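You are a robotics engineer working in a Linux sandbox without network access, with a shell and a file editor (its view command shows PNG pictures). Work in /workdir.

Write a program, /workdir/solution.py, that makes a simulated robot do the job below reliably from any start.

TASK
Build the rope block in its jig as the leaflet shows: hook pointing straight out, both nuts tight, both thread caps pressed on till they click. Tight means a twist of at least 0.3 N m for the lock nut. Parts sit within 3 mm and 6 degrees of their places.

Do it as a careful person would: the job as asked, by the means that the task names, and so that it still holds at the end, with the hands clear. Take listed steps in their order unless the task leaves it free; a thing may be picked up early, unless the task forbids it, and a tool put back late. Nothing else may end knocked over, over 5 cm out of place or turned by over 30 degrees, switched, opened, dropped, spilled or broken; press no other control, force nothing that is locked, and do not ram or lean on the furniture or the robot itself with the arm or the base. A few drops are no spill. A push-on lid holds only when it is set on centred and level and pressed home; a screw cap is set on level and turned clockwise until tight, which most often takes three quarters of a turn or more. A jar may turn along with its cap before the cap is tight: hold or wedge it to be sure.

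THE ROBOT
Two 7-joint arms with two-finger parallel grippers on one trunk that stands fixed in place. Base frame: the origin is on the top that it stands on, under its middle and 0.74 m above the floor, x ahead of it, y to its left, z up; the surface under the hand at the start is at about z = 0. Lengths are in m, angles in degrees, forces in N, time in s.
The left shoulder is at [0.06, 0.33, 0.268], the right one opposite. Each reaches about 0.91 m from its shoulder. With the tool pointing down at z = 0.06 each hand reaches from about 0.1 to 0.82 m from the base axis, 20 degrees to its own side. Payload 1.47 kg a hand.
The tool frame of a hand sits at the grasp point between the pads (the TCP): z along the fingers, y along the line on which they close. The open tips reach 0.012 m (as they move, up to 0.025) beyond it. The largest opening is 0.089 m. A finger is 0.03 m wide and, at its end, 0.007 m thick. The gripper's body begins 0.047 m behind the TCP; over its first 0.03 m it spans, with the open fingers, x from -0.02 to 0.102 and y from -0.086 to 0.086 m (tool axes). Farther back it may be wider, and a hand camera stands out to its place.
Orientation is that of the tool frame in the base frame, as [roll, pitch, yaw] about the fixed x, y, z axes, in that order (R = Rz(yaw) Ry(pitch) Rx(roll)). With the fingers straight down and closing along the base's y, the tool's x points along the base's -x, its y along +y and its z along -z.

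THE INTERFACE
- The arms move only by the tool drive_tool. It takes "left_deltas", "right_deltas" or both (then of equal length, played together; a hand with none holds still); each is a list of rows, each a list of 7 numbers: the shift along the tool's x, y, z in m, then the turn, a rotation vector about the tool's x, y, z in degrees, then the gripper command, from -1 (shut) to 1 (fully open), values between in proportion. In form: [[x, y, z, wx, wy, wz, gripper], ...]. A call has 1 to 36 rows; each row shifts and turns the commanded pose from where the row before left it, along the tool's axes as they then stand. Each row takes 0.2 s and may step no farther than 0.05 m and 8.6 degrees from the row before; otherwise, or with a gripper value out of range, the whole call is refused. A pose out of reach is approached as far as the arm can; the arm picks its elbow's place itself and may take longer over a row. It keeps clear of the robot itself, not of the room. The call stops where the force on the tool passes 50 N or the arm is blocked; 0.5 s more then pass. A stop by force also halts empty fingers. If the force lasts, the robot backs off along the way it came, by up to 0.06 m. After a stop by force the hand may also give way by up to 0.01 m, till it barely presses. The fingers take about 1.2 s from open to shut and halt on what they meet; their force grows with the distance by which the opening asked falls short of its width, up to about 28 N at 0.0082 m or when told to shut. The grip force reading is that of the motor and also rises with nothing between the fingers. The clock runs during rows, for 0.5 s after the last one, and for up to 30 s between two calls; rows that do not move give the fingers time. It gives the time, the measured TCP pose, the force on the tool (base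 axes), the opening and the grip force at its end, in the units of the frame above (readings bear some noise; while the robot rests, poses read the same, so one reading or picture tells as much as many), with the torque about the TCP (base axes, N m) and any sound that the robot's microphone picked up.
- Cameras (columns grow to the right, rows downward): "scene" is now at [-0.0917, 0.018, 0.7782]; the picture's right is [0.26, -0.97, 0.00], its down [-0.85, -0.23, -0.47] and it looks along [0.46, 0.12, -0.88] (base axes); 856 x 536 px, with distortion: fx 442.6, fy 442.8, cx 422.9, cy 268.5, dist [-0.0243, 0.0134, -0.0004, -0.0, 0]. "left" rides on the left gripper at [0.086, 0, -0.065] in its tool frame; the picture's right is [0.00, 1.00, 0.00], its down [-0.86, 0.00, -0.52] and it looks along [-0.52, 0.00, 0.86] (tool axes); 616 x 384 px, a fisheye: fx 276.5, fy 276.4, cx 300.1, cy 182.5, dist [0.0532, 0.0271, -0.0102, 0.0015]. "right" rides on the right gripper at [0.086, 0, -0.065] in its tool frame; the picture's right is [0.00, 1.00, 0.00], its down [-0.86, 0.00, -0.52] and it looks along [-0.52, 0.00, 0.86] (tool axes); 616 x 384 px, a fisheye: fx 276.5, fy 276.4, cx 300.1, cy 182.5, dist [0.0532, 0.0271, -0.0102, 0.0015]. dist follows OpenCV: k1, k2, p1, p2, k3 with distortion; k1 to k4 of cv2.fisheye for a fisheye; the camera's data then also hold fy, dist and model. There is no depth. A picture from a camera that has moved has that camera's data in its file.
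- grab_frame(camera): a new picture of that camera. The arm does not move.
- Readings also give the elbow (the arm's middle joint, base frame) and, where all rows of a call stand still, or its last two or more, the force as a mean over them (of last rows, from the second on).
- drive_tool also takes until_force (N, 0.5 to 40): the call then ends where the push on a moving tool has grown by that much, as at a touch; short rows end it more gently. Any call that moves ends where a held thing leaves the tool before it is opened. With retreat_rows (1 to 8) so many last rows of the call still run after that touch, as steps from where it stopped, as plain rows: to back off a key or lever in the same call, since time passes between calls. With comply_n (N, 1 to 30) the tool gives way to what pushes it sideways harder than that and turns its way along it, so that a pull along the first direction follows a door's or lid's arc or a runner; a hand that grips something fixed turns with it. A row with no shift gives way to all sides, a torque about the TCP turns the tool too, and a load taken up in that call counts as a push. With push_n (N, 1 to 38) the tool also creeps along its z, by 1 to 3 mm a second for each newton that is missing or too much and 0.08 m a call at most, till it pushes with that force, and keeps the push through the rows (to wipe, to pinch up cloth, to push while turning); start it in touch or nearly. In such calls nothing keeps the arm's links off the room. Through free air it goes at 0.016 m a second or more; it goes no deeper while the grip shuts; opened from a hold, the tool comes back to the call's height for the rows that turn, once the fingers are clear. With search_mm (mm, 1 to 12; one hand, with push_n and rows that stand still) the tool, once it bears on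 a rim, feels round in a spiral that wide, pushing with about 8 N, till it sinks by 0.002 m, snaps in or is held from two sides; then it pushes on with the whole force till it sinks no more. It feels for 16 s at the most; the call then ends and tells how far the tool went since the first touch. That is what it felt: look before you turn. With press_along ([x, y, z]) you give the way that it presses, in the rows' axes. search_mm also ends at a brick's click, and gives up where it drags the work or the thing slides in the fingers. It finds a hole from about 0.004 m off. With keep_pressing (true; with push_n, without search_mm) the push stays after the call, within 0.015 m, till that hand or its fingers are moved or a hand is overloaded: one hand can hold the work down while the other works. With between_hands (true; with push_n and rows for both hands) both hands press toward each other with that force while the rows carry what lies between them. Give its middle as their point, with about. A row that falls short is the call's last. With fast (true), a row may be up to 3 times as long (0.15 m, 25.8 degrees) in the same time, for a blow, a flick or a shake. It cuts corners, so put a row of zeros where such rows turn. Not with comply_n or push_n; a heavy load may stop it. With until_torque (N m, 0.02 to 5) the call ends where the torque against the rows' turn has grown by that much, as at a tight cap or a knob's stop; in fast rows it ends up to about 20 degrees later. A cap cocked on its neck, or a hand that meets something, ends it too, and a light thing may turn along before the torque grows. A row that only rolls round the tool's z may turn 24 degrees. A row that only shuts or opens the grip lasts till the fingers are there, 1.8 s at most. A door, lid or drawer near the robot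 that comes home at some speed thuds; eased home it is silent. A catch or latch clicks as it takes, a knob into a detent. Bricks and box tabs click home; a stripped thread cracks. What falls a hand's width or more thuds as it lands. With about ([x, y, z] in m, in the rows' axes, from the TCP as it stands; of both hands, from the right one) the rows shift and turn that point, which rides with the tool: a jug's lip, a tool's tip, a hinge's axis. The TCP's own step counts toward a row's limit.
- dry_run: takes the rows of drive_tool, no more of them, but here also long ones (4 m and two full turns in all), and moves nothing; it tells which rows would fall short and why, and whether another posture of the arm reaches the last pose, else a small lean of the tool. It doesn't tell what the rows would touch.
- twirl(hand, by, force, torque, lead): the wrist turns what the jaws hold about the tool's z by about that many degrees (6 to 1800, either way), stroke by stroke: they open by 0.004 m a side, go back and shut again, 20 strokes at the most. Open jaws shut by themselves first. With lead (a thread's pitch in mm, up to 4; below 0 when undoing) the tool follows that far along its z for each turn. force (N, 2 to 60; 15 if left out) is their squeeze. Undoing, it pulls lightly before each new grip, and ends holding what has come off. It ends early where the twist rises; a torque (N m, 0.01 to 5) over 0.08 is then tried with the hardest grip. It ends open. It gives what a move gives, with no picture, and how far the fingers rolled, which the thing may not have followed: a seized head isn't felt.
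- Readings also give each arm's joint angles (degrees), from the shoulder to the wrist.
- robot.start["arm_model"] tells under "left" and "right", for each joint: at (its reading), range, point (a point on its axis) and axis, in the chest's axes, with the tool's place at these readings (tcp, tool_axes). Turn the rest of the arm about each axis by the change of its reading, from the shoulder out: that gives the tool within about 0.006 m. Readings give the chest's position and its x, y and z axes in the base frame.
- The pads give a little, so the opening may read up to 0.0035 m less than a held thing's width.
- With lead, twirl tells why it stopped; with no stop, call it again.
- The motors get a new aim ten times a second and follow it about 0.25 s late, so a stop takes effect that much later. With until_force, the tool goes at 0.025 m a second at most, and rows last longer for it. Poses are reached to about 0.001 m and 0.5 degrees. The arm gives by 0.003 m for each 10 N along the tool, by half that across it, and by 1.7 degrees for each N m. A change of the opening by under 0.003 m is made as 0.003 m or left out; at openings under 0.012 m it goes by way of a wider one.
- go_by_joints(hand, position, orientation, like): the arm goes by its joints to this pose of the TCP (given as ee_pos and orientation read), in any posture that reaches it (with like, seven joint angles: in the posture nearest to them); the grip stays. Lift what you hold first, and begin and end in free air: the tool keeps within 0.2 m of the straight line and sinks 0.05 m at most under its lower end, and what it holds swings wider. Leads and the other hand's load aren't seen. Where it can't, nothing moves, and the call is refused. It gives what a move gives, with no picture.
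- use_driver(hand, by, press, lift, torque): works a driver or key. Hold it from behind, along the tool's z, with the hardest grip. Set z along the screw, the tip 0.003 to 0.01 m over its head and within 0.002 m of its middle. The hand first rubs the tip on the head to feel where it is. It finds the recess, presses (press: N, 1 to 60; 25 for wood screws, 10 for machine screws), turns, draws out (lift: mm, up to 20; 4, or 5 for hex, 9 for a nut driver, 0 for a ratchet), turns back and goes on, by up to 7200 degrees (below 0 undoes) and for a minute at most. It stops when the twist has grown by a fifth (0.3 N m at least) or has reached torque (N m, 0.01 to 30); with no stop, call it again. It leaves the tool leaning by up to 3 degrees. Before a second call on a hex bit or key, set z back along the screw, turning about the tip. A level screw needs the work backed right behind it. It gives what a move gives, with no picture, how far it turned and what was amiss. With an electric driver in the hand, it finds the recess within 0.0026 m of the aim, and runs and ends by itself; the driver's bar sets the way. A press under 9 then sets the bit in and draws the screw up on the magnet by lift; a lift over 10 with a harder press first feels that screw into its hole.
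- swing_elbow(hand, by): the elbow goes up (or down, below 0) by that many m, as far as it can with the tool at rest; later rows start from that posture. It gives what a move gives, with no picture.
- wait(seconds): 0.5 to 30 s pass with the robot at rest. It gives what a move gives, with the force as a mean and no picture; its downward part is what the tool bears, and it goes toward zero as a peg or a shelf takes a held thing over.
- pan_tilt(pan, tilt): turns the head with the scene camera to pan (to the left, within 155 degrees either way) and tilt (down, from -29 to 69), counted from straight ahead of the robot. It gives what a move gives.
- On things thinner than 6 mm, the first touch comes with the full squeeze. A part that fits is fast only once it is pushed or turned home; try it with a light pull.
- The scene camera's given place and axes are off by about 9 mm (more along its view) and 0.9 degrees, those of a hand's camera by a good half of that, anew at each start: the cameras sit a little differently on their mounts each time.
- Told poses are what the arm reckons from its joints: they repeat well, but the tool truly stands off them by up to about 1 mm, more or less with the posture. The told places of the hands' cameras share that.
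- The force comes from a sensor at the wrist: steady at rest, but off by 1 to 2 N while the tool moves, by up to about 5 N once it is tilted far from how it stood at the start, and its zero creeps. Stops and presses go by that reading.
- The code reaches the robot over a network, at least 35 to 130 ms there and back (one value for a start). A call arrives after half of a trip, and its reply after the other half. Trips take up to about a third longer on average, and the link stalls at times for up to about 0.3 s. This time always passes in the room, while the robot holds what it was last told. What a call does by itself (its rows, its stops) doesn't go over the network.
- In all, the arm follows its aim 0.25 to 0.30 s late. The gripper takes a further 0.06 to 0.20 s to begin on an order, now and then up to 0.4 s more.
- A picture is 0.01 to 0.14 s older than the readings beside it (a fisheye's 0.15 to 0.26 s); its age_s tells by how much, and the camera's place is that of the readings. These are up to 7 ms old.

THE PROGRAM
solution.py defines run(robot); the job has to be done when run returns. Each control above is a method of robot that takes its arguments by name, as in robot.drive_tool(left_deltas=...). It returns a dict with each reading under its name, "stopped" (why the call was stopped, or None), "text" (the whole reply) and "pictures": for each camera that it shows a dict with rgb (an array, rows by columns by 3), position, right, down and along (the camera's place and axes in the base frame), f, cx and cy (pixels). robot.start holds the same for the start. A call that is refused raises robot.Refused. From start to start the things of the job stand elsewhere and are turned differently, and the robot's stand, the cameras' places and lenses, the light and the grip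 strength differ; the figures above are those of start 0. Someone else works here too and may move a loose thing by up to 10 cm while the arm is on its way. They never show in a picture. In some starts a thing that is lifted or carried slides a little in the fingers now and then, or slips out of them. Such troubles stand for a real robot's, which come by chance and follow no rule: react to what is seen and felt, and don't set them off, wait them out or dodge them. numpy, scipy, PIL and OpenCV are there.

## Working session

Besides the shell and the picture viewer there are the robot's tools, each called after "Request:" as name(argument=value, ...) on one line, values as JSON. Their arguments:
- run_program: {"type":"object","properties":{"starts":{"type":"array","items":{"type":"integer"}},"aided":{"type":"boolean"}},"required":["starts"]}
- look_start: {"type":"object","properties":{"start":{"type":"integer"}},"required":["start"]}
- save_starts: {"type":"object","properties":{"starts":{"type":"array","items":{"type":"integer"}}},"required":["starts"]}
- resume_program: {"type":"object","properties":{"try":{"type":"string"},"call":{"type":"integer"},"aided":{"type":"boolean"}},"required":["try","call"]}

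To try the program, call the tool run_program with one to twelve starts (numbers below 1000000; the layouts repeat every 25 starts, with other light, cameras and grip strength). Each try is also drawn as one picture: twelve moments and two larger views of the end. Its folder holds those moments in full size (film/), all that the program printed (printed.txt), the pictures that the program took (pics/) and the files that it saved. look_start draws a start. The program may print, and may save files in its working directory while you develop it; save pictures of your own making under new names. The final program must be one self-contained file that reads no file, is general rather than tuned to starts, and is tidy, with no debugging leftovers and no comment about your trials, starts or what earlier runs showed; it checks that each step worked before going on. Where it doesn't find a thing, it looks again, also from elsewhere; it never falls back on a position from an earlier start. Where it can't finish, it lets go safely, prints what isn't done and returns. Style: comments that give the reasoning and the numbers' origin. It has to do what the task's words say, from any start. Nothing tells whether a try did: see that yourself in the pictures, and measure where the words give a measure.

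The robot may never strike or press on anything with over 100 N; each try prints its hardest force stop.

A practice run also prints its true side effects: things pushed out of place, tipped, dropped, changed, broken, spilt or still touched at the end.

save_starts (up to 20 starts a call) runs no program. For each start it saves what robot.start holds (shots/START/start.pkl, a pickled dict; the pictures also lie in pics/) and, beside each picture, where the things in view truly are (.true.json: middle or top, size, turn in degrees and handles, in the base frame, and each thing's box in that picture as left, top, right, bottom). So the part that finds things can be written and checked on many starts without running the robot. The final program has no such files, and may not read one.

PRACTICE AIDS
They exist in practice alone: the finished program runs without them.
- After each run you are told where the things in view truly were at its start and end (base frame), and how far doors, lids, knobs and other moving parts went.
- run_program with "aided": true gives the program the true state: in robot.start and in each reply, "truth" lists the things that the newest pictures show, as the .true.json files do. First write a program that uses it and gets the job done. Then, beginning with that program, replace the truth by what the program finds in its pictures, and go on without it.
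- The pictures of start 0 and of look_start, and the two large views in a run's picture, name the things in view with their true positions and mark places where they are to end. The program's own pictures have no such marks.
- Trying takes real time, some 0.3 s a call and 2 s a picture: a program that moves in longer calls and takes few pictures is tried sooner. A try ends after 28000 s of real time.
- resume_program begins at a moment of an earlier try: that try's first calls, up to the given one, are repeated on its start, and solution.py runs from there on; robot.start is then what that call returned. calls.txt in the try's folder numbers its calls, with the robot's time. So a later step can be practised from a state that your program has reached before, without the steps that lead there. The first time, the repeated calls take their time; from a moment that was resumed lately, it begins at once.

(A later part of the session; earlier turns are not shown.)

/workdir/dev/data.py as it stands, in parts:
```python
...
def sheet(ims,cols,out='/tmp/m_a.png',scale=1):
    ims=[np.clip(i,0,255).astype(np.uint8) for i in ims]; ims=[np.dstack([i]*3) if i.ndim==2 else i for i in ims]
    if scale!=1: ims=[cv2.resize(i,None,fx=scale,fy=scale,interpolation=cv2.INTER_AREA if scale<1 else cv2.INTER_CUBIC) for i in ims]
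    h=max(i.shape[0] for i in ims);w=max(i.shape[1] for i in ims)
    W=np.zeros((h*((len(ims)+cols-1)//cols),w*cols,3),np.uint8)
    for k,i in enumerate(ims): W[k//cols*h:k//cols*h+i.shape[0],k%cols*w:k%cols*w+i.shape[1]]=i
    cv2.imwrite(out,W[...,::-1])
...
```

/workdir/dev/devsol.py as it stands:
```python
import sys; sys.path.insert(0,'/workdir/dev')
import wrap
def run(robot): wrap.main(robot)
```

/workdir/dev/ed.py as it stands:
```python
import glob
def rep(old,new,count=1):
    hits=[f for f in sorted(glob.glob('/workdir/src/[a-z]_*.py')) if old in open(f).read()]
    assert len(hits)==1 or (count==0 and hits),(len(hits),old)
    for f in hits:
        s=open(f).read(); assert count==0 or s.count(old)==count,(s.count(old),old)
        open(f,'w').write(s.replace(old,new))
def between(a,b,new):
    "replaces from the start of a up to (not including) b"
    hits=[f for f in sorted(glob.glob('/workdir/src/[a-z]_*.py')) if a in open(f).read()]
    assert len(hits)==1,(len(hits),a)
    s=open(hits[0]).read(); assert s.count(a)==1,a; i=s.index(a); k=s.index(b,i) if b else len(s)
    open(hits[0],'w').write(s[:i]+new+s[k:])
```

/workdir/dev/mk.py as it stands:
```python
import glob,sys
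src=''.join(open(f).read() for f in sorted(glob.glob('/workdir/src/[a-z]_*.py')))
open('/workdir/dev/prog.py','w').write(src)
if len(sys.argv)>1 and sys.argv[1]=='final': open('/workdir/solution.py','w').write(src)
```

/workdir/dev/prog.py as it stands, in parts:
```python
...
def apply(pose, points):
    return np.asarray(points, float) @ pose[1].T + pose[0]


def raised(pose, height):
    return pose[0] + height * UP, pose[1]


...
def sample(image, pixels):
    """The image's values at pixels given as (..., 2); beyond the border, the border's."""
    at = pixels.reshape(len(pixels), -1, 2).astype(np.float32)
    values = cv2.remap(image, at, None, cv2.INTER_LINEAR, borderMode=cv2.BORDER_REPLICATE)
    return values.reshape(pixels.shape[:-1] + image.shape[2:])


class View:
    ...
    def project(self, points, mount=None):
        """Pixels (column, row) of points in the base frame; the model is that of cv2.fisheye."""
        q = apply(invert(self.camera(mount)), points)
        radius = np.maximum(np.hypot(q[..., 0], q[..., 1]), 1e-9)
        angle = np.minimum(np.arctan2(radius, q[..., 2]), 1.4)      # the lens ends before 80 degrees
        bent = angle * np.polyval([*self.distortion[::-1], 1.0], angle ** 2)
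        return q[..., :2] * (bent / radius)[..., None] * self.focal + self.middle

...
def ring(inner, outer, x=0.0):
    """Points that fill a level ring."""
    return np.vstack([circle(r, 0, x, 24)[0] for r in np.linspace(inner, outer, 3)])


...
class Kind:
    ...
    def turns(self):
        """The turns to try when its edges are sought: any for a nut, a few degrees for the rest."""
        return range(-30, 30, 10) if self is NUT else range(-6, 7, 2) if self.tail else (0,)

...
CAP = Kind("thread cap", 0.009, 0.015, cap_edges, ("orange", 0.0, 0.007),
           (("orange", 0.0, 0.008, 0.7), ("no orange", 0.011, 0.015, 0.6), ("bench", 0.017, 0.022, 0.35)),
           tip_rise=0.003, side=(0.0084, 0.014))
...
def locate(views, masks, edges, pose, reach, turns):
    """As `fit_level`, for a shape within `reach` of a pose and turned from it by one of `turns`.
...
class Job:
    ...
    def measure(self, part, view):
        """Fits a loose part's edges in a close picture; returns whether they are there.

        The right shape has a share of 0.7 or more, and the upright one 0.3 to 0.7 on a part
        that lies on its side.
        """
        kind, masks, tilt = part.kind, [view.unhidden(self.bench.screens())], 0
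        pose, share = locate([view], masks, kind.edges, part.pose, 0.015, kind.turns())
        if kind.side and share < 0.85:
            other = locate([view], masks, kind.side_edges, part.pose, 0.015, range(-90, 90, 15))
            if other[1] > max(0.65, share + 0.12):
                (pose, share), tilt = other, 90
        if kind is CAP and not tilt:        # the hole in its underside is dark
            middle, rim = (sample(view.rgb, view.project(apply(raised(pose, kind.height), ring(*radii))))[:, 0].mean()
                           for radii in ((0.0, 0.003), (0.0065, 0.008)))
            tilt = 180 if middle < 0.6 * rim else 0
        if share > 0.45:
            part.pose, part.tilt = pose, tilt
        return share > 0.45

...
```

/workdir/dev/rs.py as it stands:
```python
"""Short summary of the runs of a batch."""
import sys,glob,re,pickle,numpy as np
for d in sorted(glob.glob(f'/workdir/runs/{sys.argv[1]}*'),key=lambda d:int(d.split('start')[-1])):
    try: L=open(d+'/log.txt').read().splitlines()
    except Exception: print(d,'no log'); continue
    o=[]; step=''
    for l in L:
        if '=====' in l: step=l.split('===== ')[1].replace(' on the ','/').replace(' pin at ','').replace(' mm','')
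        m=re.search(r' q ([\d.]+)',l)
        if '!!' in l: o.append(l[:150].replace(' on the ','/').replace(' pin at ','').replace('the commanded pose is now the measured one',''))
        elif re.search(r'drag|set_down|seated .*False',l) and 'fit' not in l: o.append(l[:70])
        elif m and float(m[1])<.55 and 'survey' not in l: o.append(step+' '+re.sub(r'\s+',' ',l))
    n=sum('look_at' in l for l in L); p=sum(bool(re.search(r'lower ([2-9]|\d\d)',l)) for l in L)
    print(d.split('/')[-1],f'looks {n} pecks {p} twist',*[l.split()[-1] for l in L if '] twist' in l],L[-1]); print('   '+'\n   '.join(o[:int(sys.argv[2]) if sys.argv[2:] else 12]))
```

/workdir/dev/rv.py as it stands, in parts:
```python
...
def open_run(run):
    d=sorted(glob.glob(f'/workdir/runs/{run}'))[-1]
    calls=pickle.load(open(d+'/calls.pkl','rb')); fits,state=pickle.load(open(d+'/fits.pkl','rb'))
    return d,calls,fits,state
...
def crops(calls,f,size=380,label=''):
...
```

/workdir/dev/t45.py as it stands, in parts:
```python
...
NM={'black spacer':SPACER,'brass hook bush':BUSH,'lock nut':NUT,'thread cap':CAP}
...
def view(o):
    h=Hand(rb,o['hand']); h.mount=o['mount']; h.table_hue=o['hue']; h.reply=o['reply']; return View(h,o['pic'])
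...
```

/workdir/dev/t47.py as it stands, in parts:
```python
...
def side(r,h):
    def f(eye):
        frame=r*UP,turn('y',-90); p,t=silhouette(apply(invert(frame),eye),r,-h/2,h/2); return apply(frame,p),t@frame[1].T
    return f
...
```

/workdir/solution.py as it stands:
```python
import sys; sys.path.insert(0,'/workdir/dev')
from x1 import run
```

```bash
cd /workdir; grep -c . /tmp/t12b.txt; grep -o "<[^>]*>" /tmp/t12b.txt | sort | uniq -c; for s in 601 614; do echo "--- $s"; sed -n '/===== x/,$p' runs/037_start$s/log.txt | grep -v "fit \|lower\|look_at" | sed 's/ F\[.*//; s/  */ /g; s/array//g' | cut -c1-110 | head -60; done
```

```text
12
      8 <DRAG divider plate [0.07 0.   0.  ]>
      1 <DRAG lock nut [ 0.06 -0.04  0.  ]>
--- 601
[104 139s] ===== x
[104 139s] ===== thread cap on the main pin at 88 mm
[104 139s] choose thread cap [ 0.466 -0.108] right [46, 29, 3, 91, 28]
[114 158s] grip 18.2
[121 172s] set_down [ 0.47 -0.15 0. ]
[127 181s] found [('divider plate', ([ 0.34 , -0.306, 0.014]), np.float64(0.7)), ('thread cap', ([ 0.45 , -0.1
[127 181s] choose thread cap [ 0.45 -0.158] right [43, 24, 3, 21, 0]
[133 190s] choose thread cap [ 0.224 -0.107] right [28, 54, 3, 126, 0]
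[139 201s] ===== brass bush on the hook pin at 32 mm
[139 201s] choose brass bush [0.379 0.308] left [32, -4, 3, 19, 28]
[150 220s] grip 18.5
[157 232s] set_down [0.47 0.39 0. ]
[163 240s] found [('brass bush', ([0.466, 0.387, 0. ]), 1.0)]
[163 240s] choose brass bush [0.466 0.387] stray left [41, 8, 3, 7, 0]
[169 248s] choose brass bush [0.468 0.388] TILT90 stray left [41, 8, 3, 6, 20]
[173 252s] choose brass bush [0.468 0.388] TILT90 stray left [41, 8, 3, -3, 20]
[181 261s] grip 17.2
[188 273s] set_down [0.47 0.42 0. ]
[188 273s] choose brass bush [0.47 0.42] left [42, 12, 3, 0, 0]
[192 278s] ===== lock nut on the main pin at 75 mm
[192 278s] choose lock nut [0.342 0.301] left [29, -6, 3, -22, 28]
[202 293s] grip 17.2
[209 304s] set_down [0.47 0.21 0. ]
[215 314s] found [('lock nut', ([0.465, 0.208, 0. ]), 1.0)]
[215 314s] choose lock nut [0.465 0.208] stray left [42, -17, 3, -13, 0]
[221 322s] choose lock nut [0.466 0.207] TILT90 stray left [43, -17, 3, -1, 20]
[225 326s] choose lock nut [0.466 0.207] TILT90 stray left [43, -17, 3, -2, 20]
[233 335s] grip 19.5
[240 346s] set_down [0.47 0.21 0. ]
[240 346s] choose lock nut [0.47 0.21] left [43, -16, 3, 30, 0]
[244 350s] ===== thread cap on the hook pin at 88 mm
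[244 350s] choose thread cap [ 0.448 -0.159] TILT180 right [42, 24, 3, 81, 28]
[255 370s] grip 18.2
[262 384s] set_down [ 0.47 -0.15 0. ]
[266 389s] found [('divider plate', ([ 0.339, -0.308, 0.014]), np.float64(0.77)), ('thread cap', ([ 0.444, -0.
[266 389s] choose thread cap [ 0.444 -0.154] right [42, 25, 3, 20, 0]
[272 398s] ===== spacer on the hook pin at 12 mm
[272 398s] choose spacer [ 0.4 -0.113] right [41, 33, 3, 57, 28]
[280 410s] grip 21.1
[287 422s] set_down [ 0.41 -0.09 0. ]
[293 430s] found [('spacer', ([ 0.411, -0.095, 0. ]), 0.95)]
[293 430s] choose spacer [ 0.411 -0.095] right [42, 34, 3, -4, 0]
[299 439s] choose spacer [ 0.41 -0.095] TILT90 right [42, 34, 3, 43, 20]
[303 443s] choose spacer [ 0.41 -0.095] TILT90 right [42, 34, 3, 42, 20]
[311 452s] grip 20.5
[318 464s] set_down [ 0.41 -0.09 0. ]
[318 464s] choose spacer [ 0.41 -0.09] right [42, 34, 3, -5, 0]
cpu 36
--- 614
[104 138s] ===== x
[104 138s] ===== thread cap on the main pin at 88 mm
[104 138s] choose thread cap [ 0.415 -0.049] right [46, 38, 3, -23, 28]
[114 159s] grip 17.9
[121 172s] set_down [ 0.44 -0.18 0. ]
[127 182s] found [('thread cap', ([ 0.421, -0.183, 0. ]), 0.97)]
[127 182s] choose thread cap [ 0.421 -0.183] right [39, 22, 3, -7, 0]
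[133 191s] choose thread cap [ 0.42 -0.184] TILT180 right [39, 22, 3, -7, 28]
[137 194s] choose thread cap [ 0.42 -0.184] TILT180 right [39, 22, 3, -7, 28]
[145 204s] grip 17.9
[152 215s] set_down [ 0.44 -0.18 0. ]
[152 215s] choose thread cap [ 0.44 -0.18] right [41, 22, 3, 0, 0]
[156 220s] choose thread cap [ 0.434 -0.179] TILT90 right [40, 22, 3, -3, 20]
[160 223s] ===== brass bush on the hook pin at 32 mm
[160 223s] choose brass bush [0.432 0.024] left [49, -40, 3, -5, 28]
[171 243s] grip 18.5
[178 255s] set_down [0.44 0.12 0. ]
[184 263s] found [('spacer', ([0.311, 0.332, 0. ]), 0.85), ('brass bush', ([0.441, 0.126, 0. ]), 0.75)]
[184 263s] choose brass bush [0.441 0.126] left [43, -28, 3, -2, 0]
[190 271s] choose brass bush [0.436 0.123] TILT90 left [43, -29, 3, 0, 20]
[194 274s] choose brass bush [0.437 0.123] TILT90 left [43, -29, 3, 1, 20]
[202 283s] grip 17.2
[209 295s] set_down [0.44 0.12 0. ]
[209 295s] choose brass bush [0.44 0.12] left [43, -29, 3, 0, 0]
[213 299s] ===== lock nut on the main pin at 75 mm
[213 299s] choose lock nut [ 0.424 -0.098] right [44, 32, 3, -10, 28]
[224 318s] grip 16.8
[231 330s] set_down [ 0.44 -0.09 0. ]
[237 338s] found [('lock nut', ([ 0.435, -0.087, 0. ]), 1.0)]
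[237 338s] choose lock nut [ 0.435 -0.087] stray right [45, 33, 3, -3, 0]
[243 346s] choose lock nut [ 0.435 -0.087] TILT90 stray right [45, 33, 3, -1, 20]
[247 350s] choose lock nut [ 0.436 -0.086] TILT90 stray right [45, 33, 3, -1, 20]
[255 359s] grip 19.6
[262 370s] set_down [ 0.44 -0.09 0. ]
[262 370s] choose lock nut [ 0.44 -0.09] right [45, 32, 3, 30, 0]
[266 374s] ===== thread cap on the hook pin at 88 mm
[266 374s] choose thread cap [0.519 0.044] left [54, -32, 3, -73, 28]
[277 394s] grip 17.9
[284 406s] set_down [0.44 0.03 0. ]
[291 419s] found [('thread cap', ([0.442, 0.031, 0. ]), 0.99)]
[291 419s] choose thread cap [0.442 0.031] left [49, -38, 3, -7, 0]
[297 427s] ===== spacer on the hook pin at 12 mm
[297 427s] choose spacer [0.213 0.016] right [38, 67, 3, 23, 28]
[308 448s] grip 22.0
[315 460s] set_down [0.17 0.06 0. ]
[322 472s] found [('spacer', ([0.168, 0.055, 0. ]), 1.0)]
[322 472s] choose spacer [0.168 0.055] left [30, -69, 3, -6, 0]
[328 481s] choose spacer [0.167 0.057] TILT90 left [29, -69, 3, -44, 20]
[332 485s] choose spacer [0.167 0.057] TILT90 left [29, -69, 3, -40, 20]
[340 494s] grip 20.4
[347 507s] set_down [ 0.17 -0.03 0. ]
[347 507s] choose spacer [ 0.17 -0.03] right [32, 70, 3, 7, 0]
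cpu 42
```

```bash
cd /workdir/dev && cat > t49.py <<'E'
from rv import *
ims=[]
for run,cs in(('037_start614',((156,(.434,-.179)),(160,(.434,-.179)),(297,(.442,.031)))),('037_start601',((272,(.444,-.154)),))):
    d,calls,fits,state=open_run(run)
    for c,xy in cs:
        F=[f for f in fits if f['calls']==[c] and math.dist(f['pose'][0][:2],xy)<.015]
        print(c,[(t['centre'],t['yaw'],t['tilt']) for t in calls[c][2]['truth'] if math.dist(t['centre'][:2],xy)<.02],[round(f['q'],2) for f in F])
        for f in F: ims+=crops(calls,f,220)
sheet(ims,6)
E
python3 t49.py
```

```text
156 [([0.436, -0.178, 0.009], 107.0, 90)] [0.79, 0.92]
160 [([0.436, -0.178, 0.009], 107.0, 90)] [0.85, 0.88]
297 [] [0.7, 0.76]
272 [] [1.0]
```

View /tmp/m_a.png

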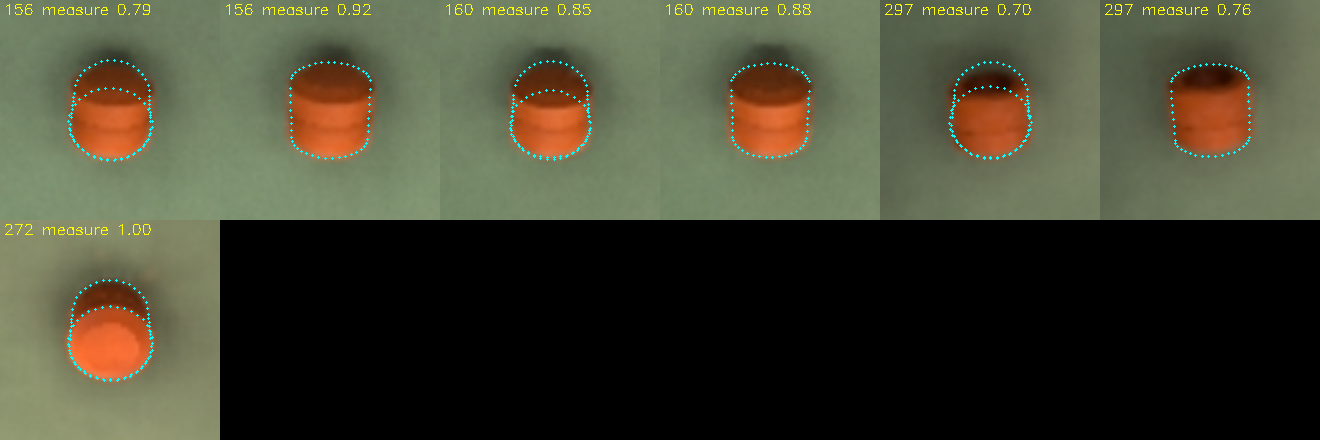

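```bash
cd /workdir/dev && cat > t50.py <<'E'
from t45 import *
R=collections.defaultdict(list)
for o in out:
    if o['t']['tilt']>5 or o['q']==0: continue
    v=view(o); m=o['mask'].astype(np.float32); k=NM[o['name']]
    p,q=locate([v],[m],k.edges,o['start'],.015,k.turns()); e=math.dist(p[0][:2],o['t']['centre'][:2])*1e3
    q2=locate([v],[m],k.side_edges,o['start'],.015,range(-90,90,15))[1] if q<.97 else 0
    ratio=0
    if k is CAP:
        a,b=(sample(v.rgb,v.project(apply(raised(p,k.height),ring(*r))))[:,0].mean() for r in((0,.003),(.0065,.008))); ratio=a/b
    R[k.name].append((round(q,2),round(q2,2),round(e,1),round(float(ratio),2)))
for n,v in R.items(): print(n,len(v),sorted(v)[:6],'max err',max(x[2] for x in v),'min ratio',min(x[3] for x in v))
E
python3 t50.py
```

```text
spacer 54 [(0.71, 0.52, 0.2, 0.0), (0.86, 0.44, 0.1, 0.0), (0.89, 0.66, 0.7, 0.0), (0.9, 0.6, 0.8, 0.0), (0.92, 0.62, 0.6, 0.0), (0.92, 0.68, 0.4, 0.0)] max err 1.4 min ratio 0.0
thread cap 53 [(0.91, 0.74, 0.6, 1.17), (0.92, 0.46, 0.9, 1.11), (0.93, 0.64, 0.5, 1.14), (0.94, 0.66, 0.4, 1.14), (0.94, 0.76, 0.8, 1.16), (0.95, 0.7, 0.7, 1.08)] max err 1.2 min ratio 0.6
brass bush 23 [(0.92, 0.7, 0.2, 0.0), (0.93, 0.82, 0.8, 0.0), (0.94, 0.62, 1.0, 0.0), (0.94, 0.68, 1.5, 0.0), (0.94, 0.78, 0.6, 0.0), (0.97, 0, 0.4, 0.0)] max err 1.5 min ratio 0.0
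lock nut 53 [(1.0, 0, 0.1, 0.0), (1.0, 0, 0.1, 0.0), (1.0, 0, 0.1, 0.0), (1.0, 0, 0.1, 0.0), (1.0, 0, 0.2, 0.0), (1.0, 0, 0.3, 0.0)] max err 1.7 min ratio 0.0
```

```bash
cd /workdir/dev && python3 - <<'E'
from ed import *
rep('''        The right shape has a share of 0.7 or more, and the upright one 0.3 to 0.7 on a part
        that lies on its side.
''','''        The right shape has a share of 0.7 or more, mostly over 0.9.
''')
rep('if kind.side and share < 0.85:','if kind.side and share < 0.9:')
rep('max(0.65, share + 0.12)','max(0.65, share)')
rep('''        if kind is CAP and not tilt:        # the hole in its underside is dark
''','''        if kind is CAP and not tilt:        # the hole in its underside is a third as bright as the rim
''')
rep('middle < 0.6 * rim','middle < 0.5 * rim')
E
python3 mk.py; cp devsol.py ../solution.py
```

```text
(no output)
```

Request:
run_program(starts=[500,507,516,702,703,709,710,715,719,724], aided=true)

```text
start 500: the program ran to its end; ended at 1454 s after 747 calls; force stops 0; side effects: none; picture: runs/038_start500/film.png
truly, at the start (base frame, m): rope sheave middle [0.333, 0.475, 0.008], turned 21.0 degrees; rope sheave middle [0.123, 0.129, 0.008], turned 51.0 degrees; rope sheave middle [0.225, 0.297, 0.008], turned -136.0 degrees; divider plate middle [0.2, -0.173, 0.016], turned -90.0 degrees; black spacer middle [0.176, 0.497, 0.008], turned -111.0 degrees; divider plate middle [0.29, -0.173, 0.016], turned -90.0 degrees; black spacer middle [0.367, 0.217, 0.008], turned -12.0 degrees; top cheek plate middle [0.381, -0.174, 0.017], turned -90.0 degrees; brass hook bush middle [0.124, 0.223, 0.008], turned 152.0 degrees; lifting hook middle [0.313, 0.557, 0.008], turned 179.0 degrees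; lock nut middle [0.349, -0.063, 0.006], turned 104.0 degrees; thread cap middle [0.405, -0.072, 0.008], turned -166.0 degrees; lock nut middle [0.306, 0.205, 0.006], turned 9.0 degrees; thread cap middle [0.409, 0.083, 0.008], turned 127.0 degrees; block leaflet middle [0.556, 0.21, 0.133], turned -86.0 degrees; pinned cheek plate middle [0.25, 0.104, 0.051], turned -90.0 degrees
truly, at the end (base frame, m): rope sheave middle [0.251, 0.12, 0.02], turned -104.0 degrees; rope sheave middle [0.251, 0.12, 0.04], turned 30.0 degrees; rope sheave middle [0.251, 0.12, 0.06], turned 161.0 degrees; divider plate middle [0.25, 0.105, 0.05], turned -93.0 degrees; black spacer middle [0.249, 0.074, 0.06], turned 108.0 degrees; divider plate middle [0.251, 0.104, 0.03], turned -93.0 degrees; black spacer middle [0.249, 0.075, 0.02], turned -91.0 degrees; top cheek plate middle [0.25, 0.105, 0.071], turned -93.0 degrees; lifting hook middle [0.249, 0.041, 0.04], turned -92.0 degrees; lock nut middle [0.251, 0.12, 0.081], turned -176.0 degrees; thread cap middle [0.251, 0.12, 0.096], turned -141.0 degrees; lock nut middle [0.248, 0.074, 0.08], turned 164.0 degrees; thread cap middle [0.248, 0.074, 0.096], turned 96.0 degrees; blue box spanner middle [0.28, -0.3, 0.054], turned 0.0 degrees; block leaflet middle [0.556, 0.21, 0.133], turned -86.0 degrees; pinned cheek plate middle [0.25, 0.104, 0.051], turned -93.0 degrees
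The rope block is built.

start 507: the program ran to its end; ended at 1209 s after 614 calls; force stops 0; side effects: none; picture: runs/038_start507/film.png
truly, at the start (base frame, m): rope sheave middle [0.255, 0.288, 0.008], turned -104.0 degrees; rope sheave middle [0.105, 0.16, 0.008], turned -173.0 degrees; rope sheave middle [0.119, -0.017, 0.008], turned -143.0 degrees; divider plate middle [0.2, -0.323, 0.016], turned -90.0 degrees; black spacer middle [0.314, 0.056, 0.008], turned -158.0 degrees; divider plate middle [0.29, -0.323, 0.016], turned -90.0 degrees; black spacer middle [0.274, -0.2, 0.008], turned -79.0 degrees; top cheek plate middle [0.38, -0.323, 0.017], turned -90.0 degrees; brass hook bush middle [0.326, 0.327, 0.008], turned -126.0 degrees; lifting hook middle [0.28, 0.161, 0.008], turned 66.0 degrees; lock nut middle [0.386, -0.114, 0.006], turned -158.0 degrees; thread cap middle [0.331, -0.052, 0.008], turned -175.0 degrees; lock nut middle [0.378, 0.032, 0.006], turned -82.0 degrees; thread cap middle [0.367, -0.245, 0.008], turned 117.0 degrees; block leaflet middle [0.553, -0.119, 0.133], turned -90.0 degrees; pinned cheek plate middle [0.25, -0.046, 0.051], turned -90.0 degrees
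truly, at the end (base frame, m): rope sheave middle [0.251, -0.03, 0.04], turned 178.0 degrees; rope sheave middle [0.252, -0.03, 0.06], turned 168.0 degrees; rope sheave middle [0.251, -0.03, 0.02], turned -85.0 degrees; divider plate middle [0.25, -0.045, 0.05], turned -93.0 degrees; black spacer middle [0.249, -0.076, 0.02], turned -174.0 degrees; divider plate middle [0.25, -0.046, 0.03], turned -93.0 degrees; black spacer middle [0.249, -0.076, 0.06], turned -71.0 degrees; top cheek plate middle [0.25, -0.045, 0.071], turned -93.0 degrees; lifting hook middle [0.248, -0.11, 0.04], turned -93.0 degrees; lock nut middle [0.249, -0.076, 0.08], turned 161.0 degrees; thread cap middle [0.249, -0.076, 0.096], turned -91.0 degrees; lock nut middle [0.251, -0.03, 0.081], turned -116.0 degrees; thread cap middle [0.251, -0.03, 0.096], turned 174.0 degrees; blue box spanner middle [0.28, -0.45, 0.054], turned 0.0 degrees; block leaflet middle [0.553, -0.119, 0.133], turned -90.0 degrees; pinned cheek plate middle [0.25, -0.046, 0.051], turned -93.0 degrees
The rope block is built.

start 516: the program ran to its end; ended at 1155 s after 678 calls; force stops 0; side effects: none; picture: runs/038_start516/film.png
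truly, at the start (base frame, m): rope sheave middle [0.497, -0.116, 0.008], turned -147.0 degrees; rope sheave middle [0.237, 0.1, 0.008], turned 128.0 degrees; rope sheave middle [0.156, -0.257, 0.008], turned -130.0 degrees; divider plate middle [0.725, -0.061, 0.016], turned 1.0 degrees; black spacer middle [0.467, -0.185, 0.008], turned -95.0 degrees; divider plate middle [0.725, 0.047, 0.016], turned -2.0 degrees; black spacer middle [0.316, 0.067, 0.008], turned -63.0 degrees; top cheek plate middle [0.725, 0.128, 0.017], turned -3.0 degrees; brass hook bush middle [0.305, -0.139, 0.008], turned 87.0 degrees; lifting hook middle [0.065, 0.115, 0.008], turned 136.0 degrees; lock nut middle [0.393, 0.136, 0.006], turned 91.0 degrees; thread cap middle [0.258, -0.027, 0.008], turned 75.0 degrees; lock nut middle [0.161, 0.253, 0.006], turned -150.0 degrees; thread cap middle [0.62, 0.025, 0.008], turned 176.0 degrees; block leaflet middle [0.508, 0.336, 0.133], turned -4.0 degrees; pinned cheek plate middle [0.446, 0.0, 0.051], turned 0.0 degrees
truly, at the end (base frame, m): rope sheave middle [0.43, 0.001, 0.02], turned 179.0 degrees; rope sheave middle [0.431, 0.001, 0.04], turned 50.0 degrees; rope sheave middle [0.431, 0.001, 0.06], turned -163.0 degrees; divider plate middle [0.447, 0.0, 0.03], turned -3.0 degrees; black spacer middle [0.476, -0.002, 0.02], turned -120.0 degrees; divider plate middle [0.446, 0.0, 0.05], turned -3.0 degrees; black spacer middle [0.477, -0.001, 0.06], turned -125.0 degrees; top cheek plate middle [0.447, 0.0, 0.071], turned -3.0 degrees; lifting hook middle [0.511, -0.003, 0.04], turned -3.0 degrees; lock nut middle [0.43, 0.001, 0.081], turned 35.0 degrees; thread cap middle [0.258, -0.027, 0.008], turned 75.0 degrees; lock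 nut middle [0.14, 0.091, 0.006], turned 169.0 degrees; thread cap middle [0.62, 0.025, 0.008], turned 176.0 degrees; block leaflet middle [0.508, 0.336, 0.133], turned -4.0 degrees; pinned cheek plate middle [0.446, 0.0, 0.051], turned -3.0 degrees
Stopped: the lock nut does not get onto its pin. Not done: lock nut on the hook pin at 75 mm and the 2 steps after it.

start 702: the program ran to its end; ended at 1195 s after 616 calls; force stops 0; side effects: none; picture: runs/038_start702/film.png
truly, at the start (base frame, m): rope sheave middle [0.643, -0.2, 0.008], turned -50.0 degrees; rope sheave middle [0.828, -0.218, 0.008], turned -59.0 degrees; rope sheave middle [0.833, 0.028, 0.008], turned 112.0 degrees; divider plate middle [0.277, 0.05, 0.016], turned 180.0 degrees; black spacer middle [0.418, -0.129, 0.008], turned 42.0 degrees; divider plate middle [0.277, -0.04, 0.016], turned 180.0 degrees; black spacer middle [0.676, 0.163, 0.008], turned -25.0 degrees; top cheek plate middle [0.272, -0.131, 0.017], turned -178.0 degrees; brass hook bush middle [0.596, -0.095, 0.008], turned -149.0 degrees; lifting hook middle [0.569, 0.171, 0.008], turned 168.0 degrees; lock nut middle [0.755, -0.095, 0.006], turned 175.0 degrees; thread cap middle [0.565, 0.101, 0.008], turned -3.0 degrees; lock nut middle [0.637, -0.104, 0.006], turned -100.0 degrees; thread cap middle [0.346, -0.161, 0.008], turned 168.0 degrees; blue box spanner middle [0.15, -0.03, 0.054], turned -90.0 degrees; block leaflet middle [0.469, -0.369, 0.133], turned 178.0 degrees
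truly, at the end (base frame, m): rope sheave middle [0.571, 0.0, 0.02], turned -67.0 degrees; rope sheave middle [0.571, 0.0, 0.04], turned -92.0 degrees; rope sheave middle [0.571, -0.001, 0.06], turned 123.0 degrees; divider plate middle [0.556, 0.0, 0.03], turned 177.0 degrees; black spacer middle [0.525, 0.002, 0.02], turned 20.0 degrees; divider plate middle [0.555, 0.0, 0.05], turned 177.0 degrees; black spacer middle [0.525, 0.002, 0.06], turned -14.0 degrees; top cheek plate middle [0.555, 0.0, 0.071], turned 177.0 degrees; lifting hook middle [0.491, 0.001, 0.04], turned 178.0 degrees; lock nut middle [0.525, 0.002, 0.08], turned 134.0 degrees; thread cap middle [0.571, -0.001, 0.096], turned -52.0 degrees; lock nut middle [0.571, -0.001, 0.081], turned -145.0 degrees; thread cap middle [0.525, 0.002, 0.096], turned -104.0 degrees; block leaflet middle [0.469, -0.369, 0.133], turned 178.0 degrees
The rope block is built.

start 703: the program ran to its end; ended at 1243 s after 612 calls; force stops 0; side effects: none; picture: runs/038_start703/film.png
truly, at the start (base frame, m): rope sheave middle [0.193, 0.187, 0.008], turned -73.0 degrees; rope sheave middle [0.342, 0.174, 0.008], turned -49.0 degrees; rope sheave middle [0.277, 0.413, 0.008], turned 90.0 degrees; divider plate middle [0.25, -0.223, 0.016], turned -90.0 degrees; black spacer middle [0.31, 0.289, 0.008], turned 28.0 degrees; divider plate middle [0.34, -0.223, 0.016], turned -90.0 degrees; black spacer middle [0.166, 0.265, 0.008], turned 38.0 degrees; top cheek plate middle [0.43, -0.223, 0.017], turned -90.0 degrees; brass hook bush middle [0.149, 0.414, 0.008], turned 71.0 degrees; lifting hook middle [0.45, 0.333, 0.008], turned -7.0 degrees; lock nut middle [0.447, 0.09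, 0.006], turned 1.0 degrees; thread cap middle [0.495, 0.014, 0.008], turned 124.0 degrees; lock nut middle [0.324, -0.101, 0.006], turned 53.0 degrees; thread cap middle [0.391, 0.241, 0.008], turned 93.0 degrees; block leaflet middle [0.654, 0.003, 0.133], turned -95.0 degrees; pinned cheek plate middle [0.3, 0.054, 0.051], turned -90.0 degrees
truly, at the end (base frame, m): rope sheave middle [0.301, 0.071, 0.06], turned -121.0 degrees; rope sheave middle [0.301, 0.071, 0.02], turned -83.0 degrees; rope sheave middle [0.301, 0.071, 0.04], turned -18.0 degrees; divider plate middle [0.3, 0.055, 0.05], turned -93.0 degrees; black spacer middle [0.298, 0.025, 0.02], turned -47.0 degrees; divider plate middle [0.3, 0.055, 0.03], turned -93.0 degrees; black spacer middle [0.298, 0.025, 0.06], turned -26.0 degrees; top cheek plate middle [0.3, 0.055, 0.071], turned -93.0 degrees; lifting hook middle [0.299, -0.009, 0.04], turned -93.0 degrees; lock nut middle [0.301, 0.071, 0.081], turned -55.0 degrees; thread cap middle [0.301, 0.071, 0.096], turned 91.0 degrees; lock nut middle [0.298, 0.025, 0.08], turned -138.0 degrees; thread cap middle [0.298, 0.025, 0.096], turned 17.0 degrees; blue box spanner middle [0.33, -0.35, 0.054], turned 0.0 degrees; pinned cheek plate middle [0.3, 0.055, 0.051], turned -93.0 degrees
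The rope block is built.

start 709: the program ran to its end; ended at 1396 s after 733 calls; force stops 0; side effects: none; picture: runs/038_start709/film.png
truly, at the start (base frame, m): rope sheave middle [0.321, 0.04, 0.008], turned 110.0 degrees; rope sheave middle [0.309, -0.068, 0.008], turned -178.0 degrees; rope sheave middle [0.275, 0.19, 0.008], turned -37.0 degrees; divider plate middle [0.726, -0.047, 0.016], turned -2.0 degrees; black spacer middle [0.409, -0.115, 0.008], turned -139.0 degrees; divider plate middle [0.723, 0.04, 0.016], turned 0.0 degrees; black spacer middle [0.191, 0.186, 0.008], turned 12.0 degrees; top cheek plate middle [0.723, 0.13, 0.017], turned 0.0 degrees; brass hook bush middle [0.377, 0.118, 0.008], turned 178.0 degrees; lifting hook middle [0.24, -0.235, 0.008], turned 75.0 degrees; lock nut middle [0.493, -0.189, 0.006], turned 51.0 degrees; thread cap middle [0.648, -0.039, 0.008], turned 119.0 degrees; lock nut middle [0.531, -0.086, 0.006], turned 114.0 degrees; thread cap middle [0.481, 0.108, 0.008], turned 72.0 degrees; pinned cheek plate middle [0.446, 0.0, 0.051], turned 0.0 degrees; block leaflet middle [0.395, 0.35, 0.133], turned -2.0 degrees
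truly, at the end (base frame, m): rope sheave middle [0.43, 0.001, 0.02], turned 151.0 degrees; rope sheave middle [0.431, 0.001, 0.04], turned 135.0 degrees; rope sheave middle [0.43, 0.001, 0.06], turned -66.0 degrees; divider plate middle [0.446, 0.001, 0.05], turned -3.0 degrees; black spacer middle [0.476, -0.002, 0.02], turned -155.0 degrees; divider plate middle [0.446, 0.0, 0.03], turned -3.0 degrees; black spacer middle [0.476, -0.001, 0.06], turned 109.0 degrees; top cheek plate middle [0.446, 0.0, 0.071], turned -3.0 degrees; lifting hook middle [0.509, 0.0, 0.04], turned 0.0 degrees; lock nut middle [0.43, 0.001, 0.081], turned 35.0 degrees; thread cap middle [0.476, -0.002, 0.096], turned 86.0 degrees; lock nut middle [0.476, -0.002, 0.08], turned 13.0 degrees; thread cap middle [0.43, 0.001, 0.096], turned 99.0 degrees; block leaflet middle [0.395, 0.35, 0.133], turned -2.0 degrees
The rope block is built.

start 710: the program ran to its end; ended at 1338 s after 699 calls; force stops 0; side effects: none; picture: runs/038_start710/film.png
truly, at the start (base frame, m): rope sheave middle [0.095, 0.093, 0.008], turned 107.0 degrees; rope sheave middle [0.195, 0.11, 0.008], turned 1.0 degrees; rope sheave middle [0.267, 0.337, 0.008], turned -81.0 degrees; divider plate middle [0.2, -0.273, 0.016], turned -90.0 degrees; black spacer middle [0.181, 0.34, 0.008], turned 19.0 degrees; divider plate middle [0.29, -0.273, 0.016], turned -90.0 degrees; black spacer middle [0.413, 0.225, 0.008], turned -148.0 degrees; top cheek plate middle [0.38, -0.273, 0.017], turned -90.0 degrees; brass hook bush middle [0.457, 0.033, 0.008], turned -3.0 degrees; lifting hook middle [0.328, 0.198, 0.008], turned 38.0 degrees; lock nut middle [0.419, -0.037, 0.006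], turned -152.0 degrees; thread cap middle [0.479, -0.257, 0.008], turned 46.0 degrees; lock nut middle [0.048, -0.105, 0.006], turned 129.0 degrees; thread cap middle [0.161, 0.023, 0.008], turned 110.0 degrees; pinned cheek plate middle [0.25, 0.004, 0.051], turned -90.0 degrees; block leaflet middle [0.623, -0.012, 0.133], turned -89.0 degrees
truly, at the end (base frame, m): rope sheave middle [0.251, 0.02, 0.06], turned -171.0 degrees; rope sheave middle [0.251, 0.021, 0.02], turned -2.0 degrees; rope sheave middle [0.251, 0.021, 0.04], turned -172.0 degrees; divider plate middle [0.25, 0.005, 0.05], turned -93.0 degrees; black spacer middle [0.248, -0.025, 0.06], turned -70.0 degrees; divider plate middle [0.251, 0.004, 0.03], turned -93.0 degrees; black spacer middle [0.248, -0.025, 0.02], turned 135.0 degrees; top cheek plate middle [0.25, 0.005, 0.071], turned -92.0 degrees; lifting hook middle [0.249, -0.059, 0.04], turned -92.0 degrees; lock nut middle [0.251, 0.021, 0.081], turned -115.0 degrees; thread cap middle [0.251, 0.021, 0.096], turned 154.0 degrees; lock nut middle [0.248, -0.025, 0.08], turned 164.0 degrees; thread cap middle [0.248, -0.025, 0.096], turned 167.0 degrees; blue box spanner middle [0.28, -0.4, 0.054], turned 0.0 degrees
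The rope block is built.

start 715: the program ran to its end; ended at 1185 s after 604 calls; force stops 0; side effects: none; picture: runs/038_start715/film.png
truly, at the start (base frame, m): rope sheave middle [0.169, 0.12, 0.008], turned -178.0 degrees; rope sheave middle [0.118, 0.442, 0.008], turned 171.0 degrees; rope sheave middle [0.345, 0.403, 0.008], turned 129.0 degrees; divider plate middle [0.25, -0.223, 0.016], turned -90.0 degrees; black spacer middle [0.169, 0.056, 0.008], turned 133.0 degrees; divider plate middle [0.349, -0.224, 0.016], turned -87.0 degrees; black spacer middle [0.186, 0.198, 0.008], turned -156.0 degrees; top cheek plate middle [0.43, -0.223, 0.017], turned -90.0 degrees; brass hook bush middle [0.213, 0.004, 0.008], turned -69.0 degrees; lifting hook middle [0.281, 0.223, 0.008], turned 57.0 degrees; lock nut middle [0.295, -0.128, 0.006], turned 19.0 degrees; thread cap middle [0.217, 0.062, 0.008], turned 32.0 degrees; lock nut middle [0.191, -0.054, 0.006], turned -83.0 degrees; thread cap middle [0.535, -0.302, 0.008], turned 127.0 degrees; block leaflet middle [0.557, 0.065, 0.133], turned -92.0 degrees; pinned cheek plate middle [0.3, 0.054, 0.051], turned -90.0 degrees
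truly, at the end (base frame, m): rope sheave middle [0.301, 0.07, 0.02], turned 149.0 degrees; rope sheave middle [0.301, 0.069, 0.06], turned 18.0 degrees; rope sheave middle [0.301, 0.07, 0.04], turned 22.0 degrees; divider plate middle [0.3, 0.054, 0.05], turned -92.0 degrees; black spacer middle [0.299, 0.023, 0.02], turned 112.0 degrees; divider plate middle [0.301, 0.054, 0.03], turned -93.0 degrees; black spacer middle [0.299, 0.023, 0.06], turned 155.0 degrees; top cheek plate middle [0.301, 0.054, 0.071], turned -93.0 degrees; lifting hook middle [0.3, -0.011, 0.04], turned -92.0 degrees; lock nut middle [0.301, 0.069, 0.081], turned 64.0 degrees; thread cap middle [0.299, 0.023, 0.096], turned 116.0 degrees; lock nut middle [0.299, 0.023, 0.08], turned -75.0 degrees; thread cap middle [0.301, 0.069, 0.096], turned -145.0 degrees; blue box spanner middle [0.33, -0.35, 0.054], turned 0.0 degrees; block leaflet middle [0.557, 0.065, 0.133], turned -92.0 degrees; pinned cheek plate middle [0.3, 0.054, 0.051], turned -93.0 degrees
The rope block is built.

start 719: the program ran to its end; ended at 2650 s after 1826 calls; force stops 0; side effects: none; picture: runs/038_start719/film.png
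truly, at the start (base frame, m): rope sheave middle [0.28, 0.417, 0.008], turned 75.0 degrees; rope sheave middle [0.134, 0.112, 0.008], turned -157.0 degrees; rope sheave middle [0.319, 0.295, 0.008], turned 153.0 degrees; divider plate middle [0.2, -0.273, 0.016], turned -90.0 degrees; black spacer middle [0.338, 0.078, 0.008], turned 48.0 degrees; divider plate middle [0.29, -0.273, 0.016], turned -90.0 degrees; black spacer middle [0.152, 0.256, 0.008], turned 96.0 degrees; top cheek plate middle [0.38, -0.273, 0.017], turned -90.0 degrees; brass hook bush middle [0.485, 0.099, 0.008], turned 142.0 degrees; lifting hook middle [0.453, 0.192, 0.008], turned -51.0 degrees; lock nut middle [0.236, -0.163, 0.006], turned -50.0 degrees; thread cap middle [0.445, 0.008, 0.008], turned -2.0 degrees; lock nut middle [0.321, -0.131, 0.006], turned -65.0 degrees; thread cap middle [0.328, 0.01, 0.008], turned 43.0 degrees; pinned cheek plate middle [0.25, 0.004, 0.051], turned -90.0 degrees; block leaflet middle [0.621, 0.07, 0.133], turned -89.0 degrees
truly, at the end (base frame, m): rope sheave middle [0.251, 0.021, 0.04], turned -30.0 degrees; rope sheave middle [0.251, 0.021, 0.064], turned -179.0 degrees; rope sheave middle [0.251, 0.021, 0.02], turned 78.0 degrees; divider plate middle [0.251, 0.005, 0.056], turned -89.0 degrees; black spacer middle [0.252, -0.025, 0.02], turned -21.0 degrees; divider plate middle [0.251, 0.005, 0.03], turned -90.0 degrees; black spacer middle [0.252, -0.025, 0.07], turned 136.0 degrees; top cheek plate middle [0.368, -0.071, 0.003], turned -141.0 degrees; lifting hook middle [0.25, -0.06, 0.044], turned -96.0 degrees; lock nut middle [0.236, -0.163, 0.006], turned -50.0 degrees; thread cap middle [0.445, 0.008, 0.008], turned -2.0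 degrees; lock nut middle [0.321, -0.131, 0.006], turned -65.0 degrees; thread cap middle [0.328, 0.01, 0.008], turned 43.0 degrees; blue box spanner middle [0.28, -0.4, 0.054], turned 0.0 degrees
Stopped: the top plate does not get onto its pin. Not done: top plate on the main pin at 68 mm and the 4 steps after it.

start 724: the program ran to its end; ended at 1216 s after 622 calls; force stops 0; side effects: none; picture: runs/038_start724/film.png
truly, at the start (base frame, m): rope sheave middle [0.211, 0.35, 0.008], turned -167.0 degrees; rope sheave middle [0.512, 0.465, 0.008], turned 124.0 degrees; rope sheave middle [0.176, 0.502, 0.008], turned 149.0 degrees; divider plate middle [0.25, -0.173, 0.016], turned -90.0 degrees; black spacer middle [0.425, 0.106, 0.008], turned 75.0 degrees; divider plate middle [0.34, -0.173, 0.016], turned -90.0 degrees; black spacer middle [0.229, 0.198, 0.008], turned 134.0 degrees; top cheek plate middle [0.427, -0.177, 0.017], turned -93.0 degrees; brass hook bush middle [0.308, 0.371, 0.008], turned 163.0 degrees; lifting hook middle [0.395, 0.274, 0.008], turned -64.0 degrees; lock nut middle [0.311, -0.073, 0.006], turned -153.0 degrees; thread cap middle [0.168, 0.033, 0.008], turned 180.0 degrees; lock nut middle [0.353, 0.375, 0.006], turned -166.0 degrees; thread cap middle [0.168, 0.123, 0.008], turned 179.0 degrees; block leaflet middle [0.6, 0.175, 0.133], turned -90.0 degrees; pinned cheek plate middle [0.3, 0.104, 0.051], turned -90.0 degrees
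truly, at the end (base frame, m): rope sheave middle [0.301, 0.12, 0.06], turned 86.0 degrees; rope sheave middle [0.301, 0.12, 0.02], turned 47.0 degrees; rope sheave middle [0.301, 0.12, 0.04], turned -4.0 degrees; divider plate middle [0.301, 0.104, 0.05], turned -93.0 degrees; divider plate middle [0.301, 0.104, 0.03], turned -93.0 degrees; black spacer middle [0.299, 0.073, 0.06], turned 110.0 degrees; top cheek plate middle [0.301, 0.104, 0.071], turned -93.0 degrees; lifting hook middle [0.299, 0.041, 0.04], turned -92.0 degrees; lock nut middle [0.301, 0.12, 0.081], turned -115.0 degrees; thread cap middle [0.301, 0.12, 0.096], turned 161.0 degrees; lock nut middle [0.299, 0.074, 0.08], turned 103.0 degrees; thread cap middle [0.299, 0.074, 0.096], turned 147.0 degrees; blue box spanner middle [0.33, -0.3, 0.054], turned 0.0 degrees; block leaflet middle [0.6, 0.175, 0.133], turned -90.0 degrees; pinned cheek plate middle [0.3, 0.104, 0.051], turned -93.0 degrees
The rope block is built.
```

```bash
cd /workdir; python3 dev/rs.py 038 9 | cut -c1-150
```

```text
038_start500 looks 5 pecks 9 twist 0.42 0.33 cpu 60
   [212 341s] !! brass bush/hook32 mm: the brass bush slipped out of the fingers
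   [261 428s] !! sheave/main32 mm: the left arm did not arrive: stopped in row 3 (left hand): the held thing left the tool; the commanded 
   [308 501s] !! hook/hook32 mm: the hook slipped out of the fingers
   [327 527s] !! hook/hook32 mm: the left arm did not arrive: stopped in row 5 (left hand): the held thing left the tool; the commanded po
   [406 653s] !! spacer/hook52 mm: the left arm did not arrive: stopped in row 3 (left hand): the held thing left the tool; the commanded 
   [463 745s] set_down [0.38 0.18 0.  ]
   thread cap/main88 [668 1338s] fit measure_held [0.66 0.15] 0.0 q 0.31
   [674 1348s] set_down [0.14 0.09 0.  ]
   [743 1447s] !! The rope block is built.
038_start507 looks 0 pecks 11 twist 0.36 0.32 cpu 42
   [305 483s] drag divider plate [ 0.268 -0.306  0.014] True
   [610 1202s] !! The rope block is built.
038_start516 looks 0 pecks 8 twist 0.38 cpu 52
   [185 274s] set_down [ 0.44 -0.15  0.  ]
   [195 287s] !! divider plate/main28 mm: the fingers missed the divider plate, ending 0 mm apart
   [238 350s] !! brass bush/hook32 mm: the fingers missed the brass bush, ending 0 mm apart
   brass bush/hook32 [243 355s] fit measure [ 0.82 -7.37] 0.0 q 0.03
   brass bush/hook32 [243 355s] fit measure [ 7. 10.12] -74.9 q 0.06
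   [338 512s] !! divider plate/main48 mm: the fingers missed the divider plate, ending 0 mm apart
   [349 526s] !! divider plate/main48 mm: the fingers missed the divider plate, ending 0 mm apart
   divider plate/main48 [354 530s] fit measure [-12.25 -8.38] -3.1 q 0.21
   [354 530s] drag divider plate [0.71  0.035 0.014] True
038_start702 looks 0 pecks 7 twist 0.41 0.37 cpu 38
   [245 371s] set_down [ 0.47 -0.18  0.  ]
   hook/hook32 [278 424s] fit measure [1.85 0.93] 0.1 q 0.49
   [381 581s] set_down [0.44 0.15 0.  ]
   thread cap/main88 [568 1121s] fit measure_held [ 0.14 -0.35] 0.0 q 0.53
   [612 1188s] !! The rope block is built.
038_start703 looks 0 pecks 3 twist 0.41 0.36 cpu 40
   [209 330s] set_down [0.47 0.45 0.  ]
   [343 557s] set_down [0.47 0.24 0.  ]
   [608 1237s] !! The rope block is built.
038_start709 looks 3 pecks 7 twist 0.40 0.34 cpu 55
   [173 265s] !! divider plate/main28 mm: the right arm did not arrive: stopped in row 3 (right hand): the held thing left the tool; the c
   [242 371s] set_down [ 0.2  -0.06  0.  ]
   [318 502s] set_down [ 0.41 -0.12  0.  ]
   [369 579s] !! divider plate/main48 mm: the fingers missed the divider plate, ending 16 mm apart
   divider plate/main48 [388 598s] fit measure_held [1.79 0.67] 0.1 q 0.46
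   [411 635s] !! spacer/hook52 mm: the right arm did not arrive: stopped in row 1 (right hand): the held thing left the tool; the commande
   spacer/hook52 [425 657s] fit measure [9.07 0.17] -0.0 q 0.38
   spacer/hook52 [429 661s] fit measure [11.21 0.42] -0.0 q 0.51
   [434 668s] !! spacer/hook52 mm: the right arm did not arrive: stopped in row 3 (right hand): the held thing left the tool; the commande
038_start710 looks 6 pecks 7 twist 0.41 0.39 cpu 51
   [233 365s] !! sheave/main32 mm: the fingers missed the sheave, ending 0 mm apart
   sheave/main32 [238 370s] fit measure [-3.31 -3.36] 0.0 q 0.01
   [263 408s] set_down [0.38 0.06 0.  ]
   [365 572s] drag divider plate [ 0.267 -0.256  0.014] True
   [412 646s] set_down [0.47 0.42 0.  ]
   [565 1019s] !! lock nut/hook75 mm: the right arm did not arrive: stopped in row 9 (right hand): the held thing left the tool; the comma
   thread cap/main88 [651 1265s] fit measure_held [ 0.98 -0.81] 0.0 q 0.5
   [695 1332s] !! The rope block is built.
038_start715 looks 0 pecks 4 twist 0.40 0.35 cpu 42
   [357 563s] set_down [0.47 0.42 0.  ]
   [430 672s] !! lock nut/main75 mm: the fingers missed the lock nut, ending 0 mm apart
   lock nut/main75 [435 676s] fit measure [ 9.08 11.03] 20.0 q 0.02
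   lock nut/main75 [435 676s] fit measure [-8.35 2.84] -60.4 q 0.03
   thread cap/main88 [553 1108s] fit measure_held [-0.53 0.04] -0.0 q 0.4
   thread cap/hook88 [588 1159s] fit measure_held [-0.47 0.61] 0.0 q 0.53
   [600 1179s] !! The rope block is built.
038_start719 looks 2 pecks 80 twist cpu 68
   [144 224s] !! sheave/main12 mm: the left arm did not arrive: stopped in row 3 (left hand): the held thing left the tool; the commanded 
   [202 318s] !! divider plate/main28 mm: the divider plate slipped out of the fingers
   [278 444s] !! hook/hook32 mm: the fingers missed the hook, ending 22 mm apart
   [342 543s] drag divider plate [ 0.267 -0.256  0.014] True
   [399 641s] set_down [0.44 0.15 0.  ]
   [471 754s] !! top plate/main68 mm: the right arm did not arrive: stopped in row 5 (right hand): the held thing left the tool; the comma
   top plate/main68 [483 770s] fit measure [-2.39 -0.03] -2.3 q 0.41
   top plate/main68 [483 770s] fit measure [-3.16 -0.8 ] -5.6 q 0.39
   top plate/main68 [496 784s] fit measure_held [-1.71 -2.74] -4.4 q 0.25
038_start724 looks 0 pecks 5 twist 0.39 0.45 cpu 43
   [206 312s] !! brass bush/hook32 mm: the fingers missed the brass bush, ending 0 mm apart
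   brass bush/hook32 [211 316s] fit measure [ 4.96 10.82] 0.0 q 0.1
   brass bush/hook32 [211 316s] fit measure [ 7.51 13.39] -60.2 q 0.16
   [375 578s] set_down [0.47 0.45 0.  ]
   [618 1209s] !! The rope block is built.
```

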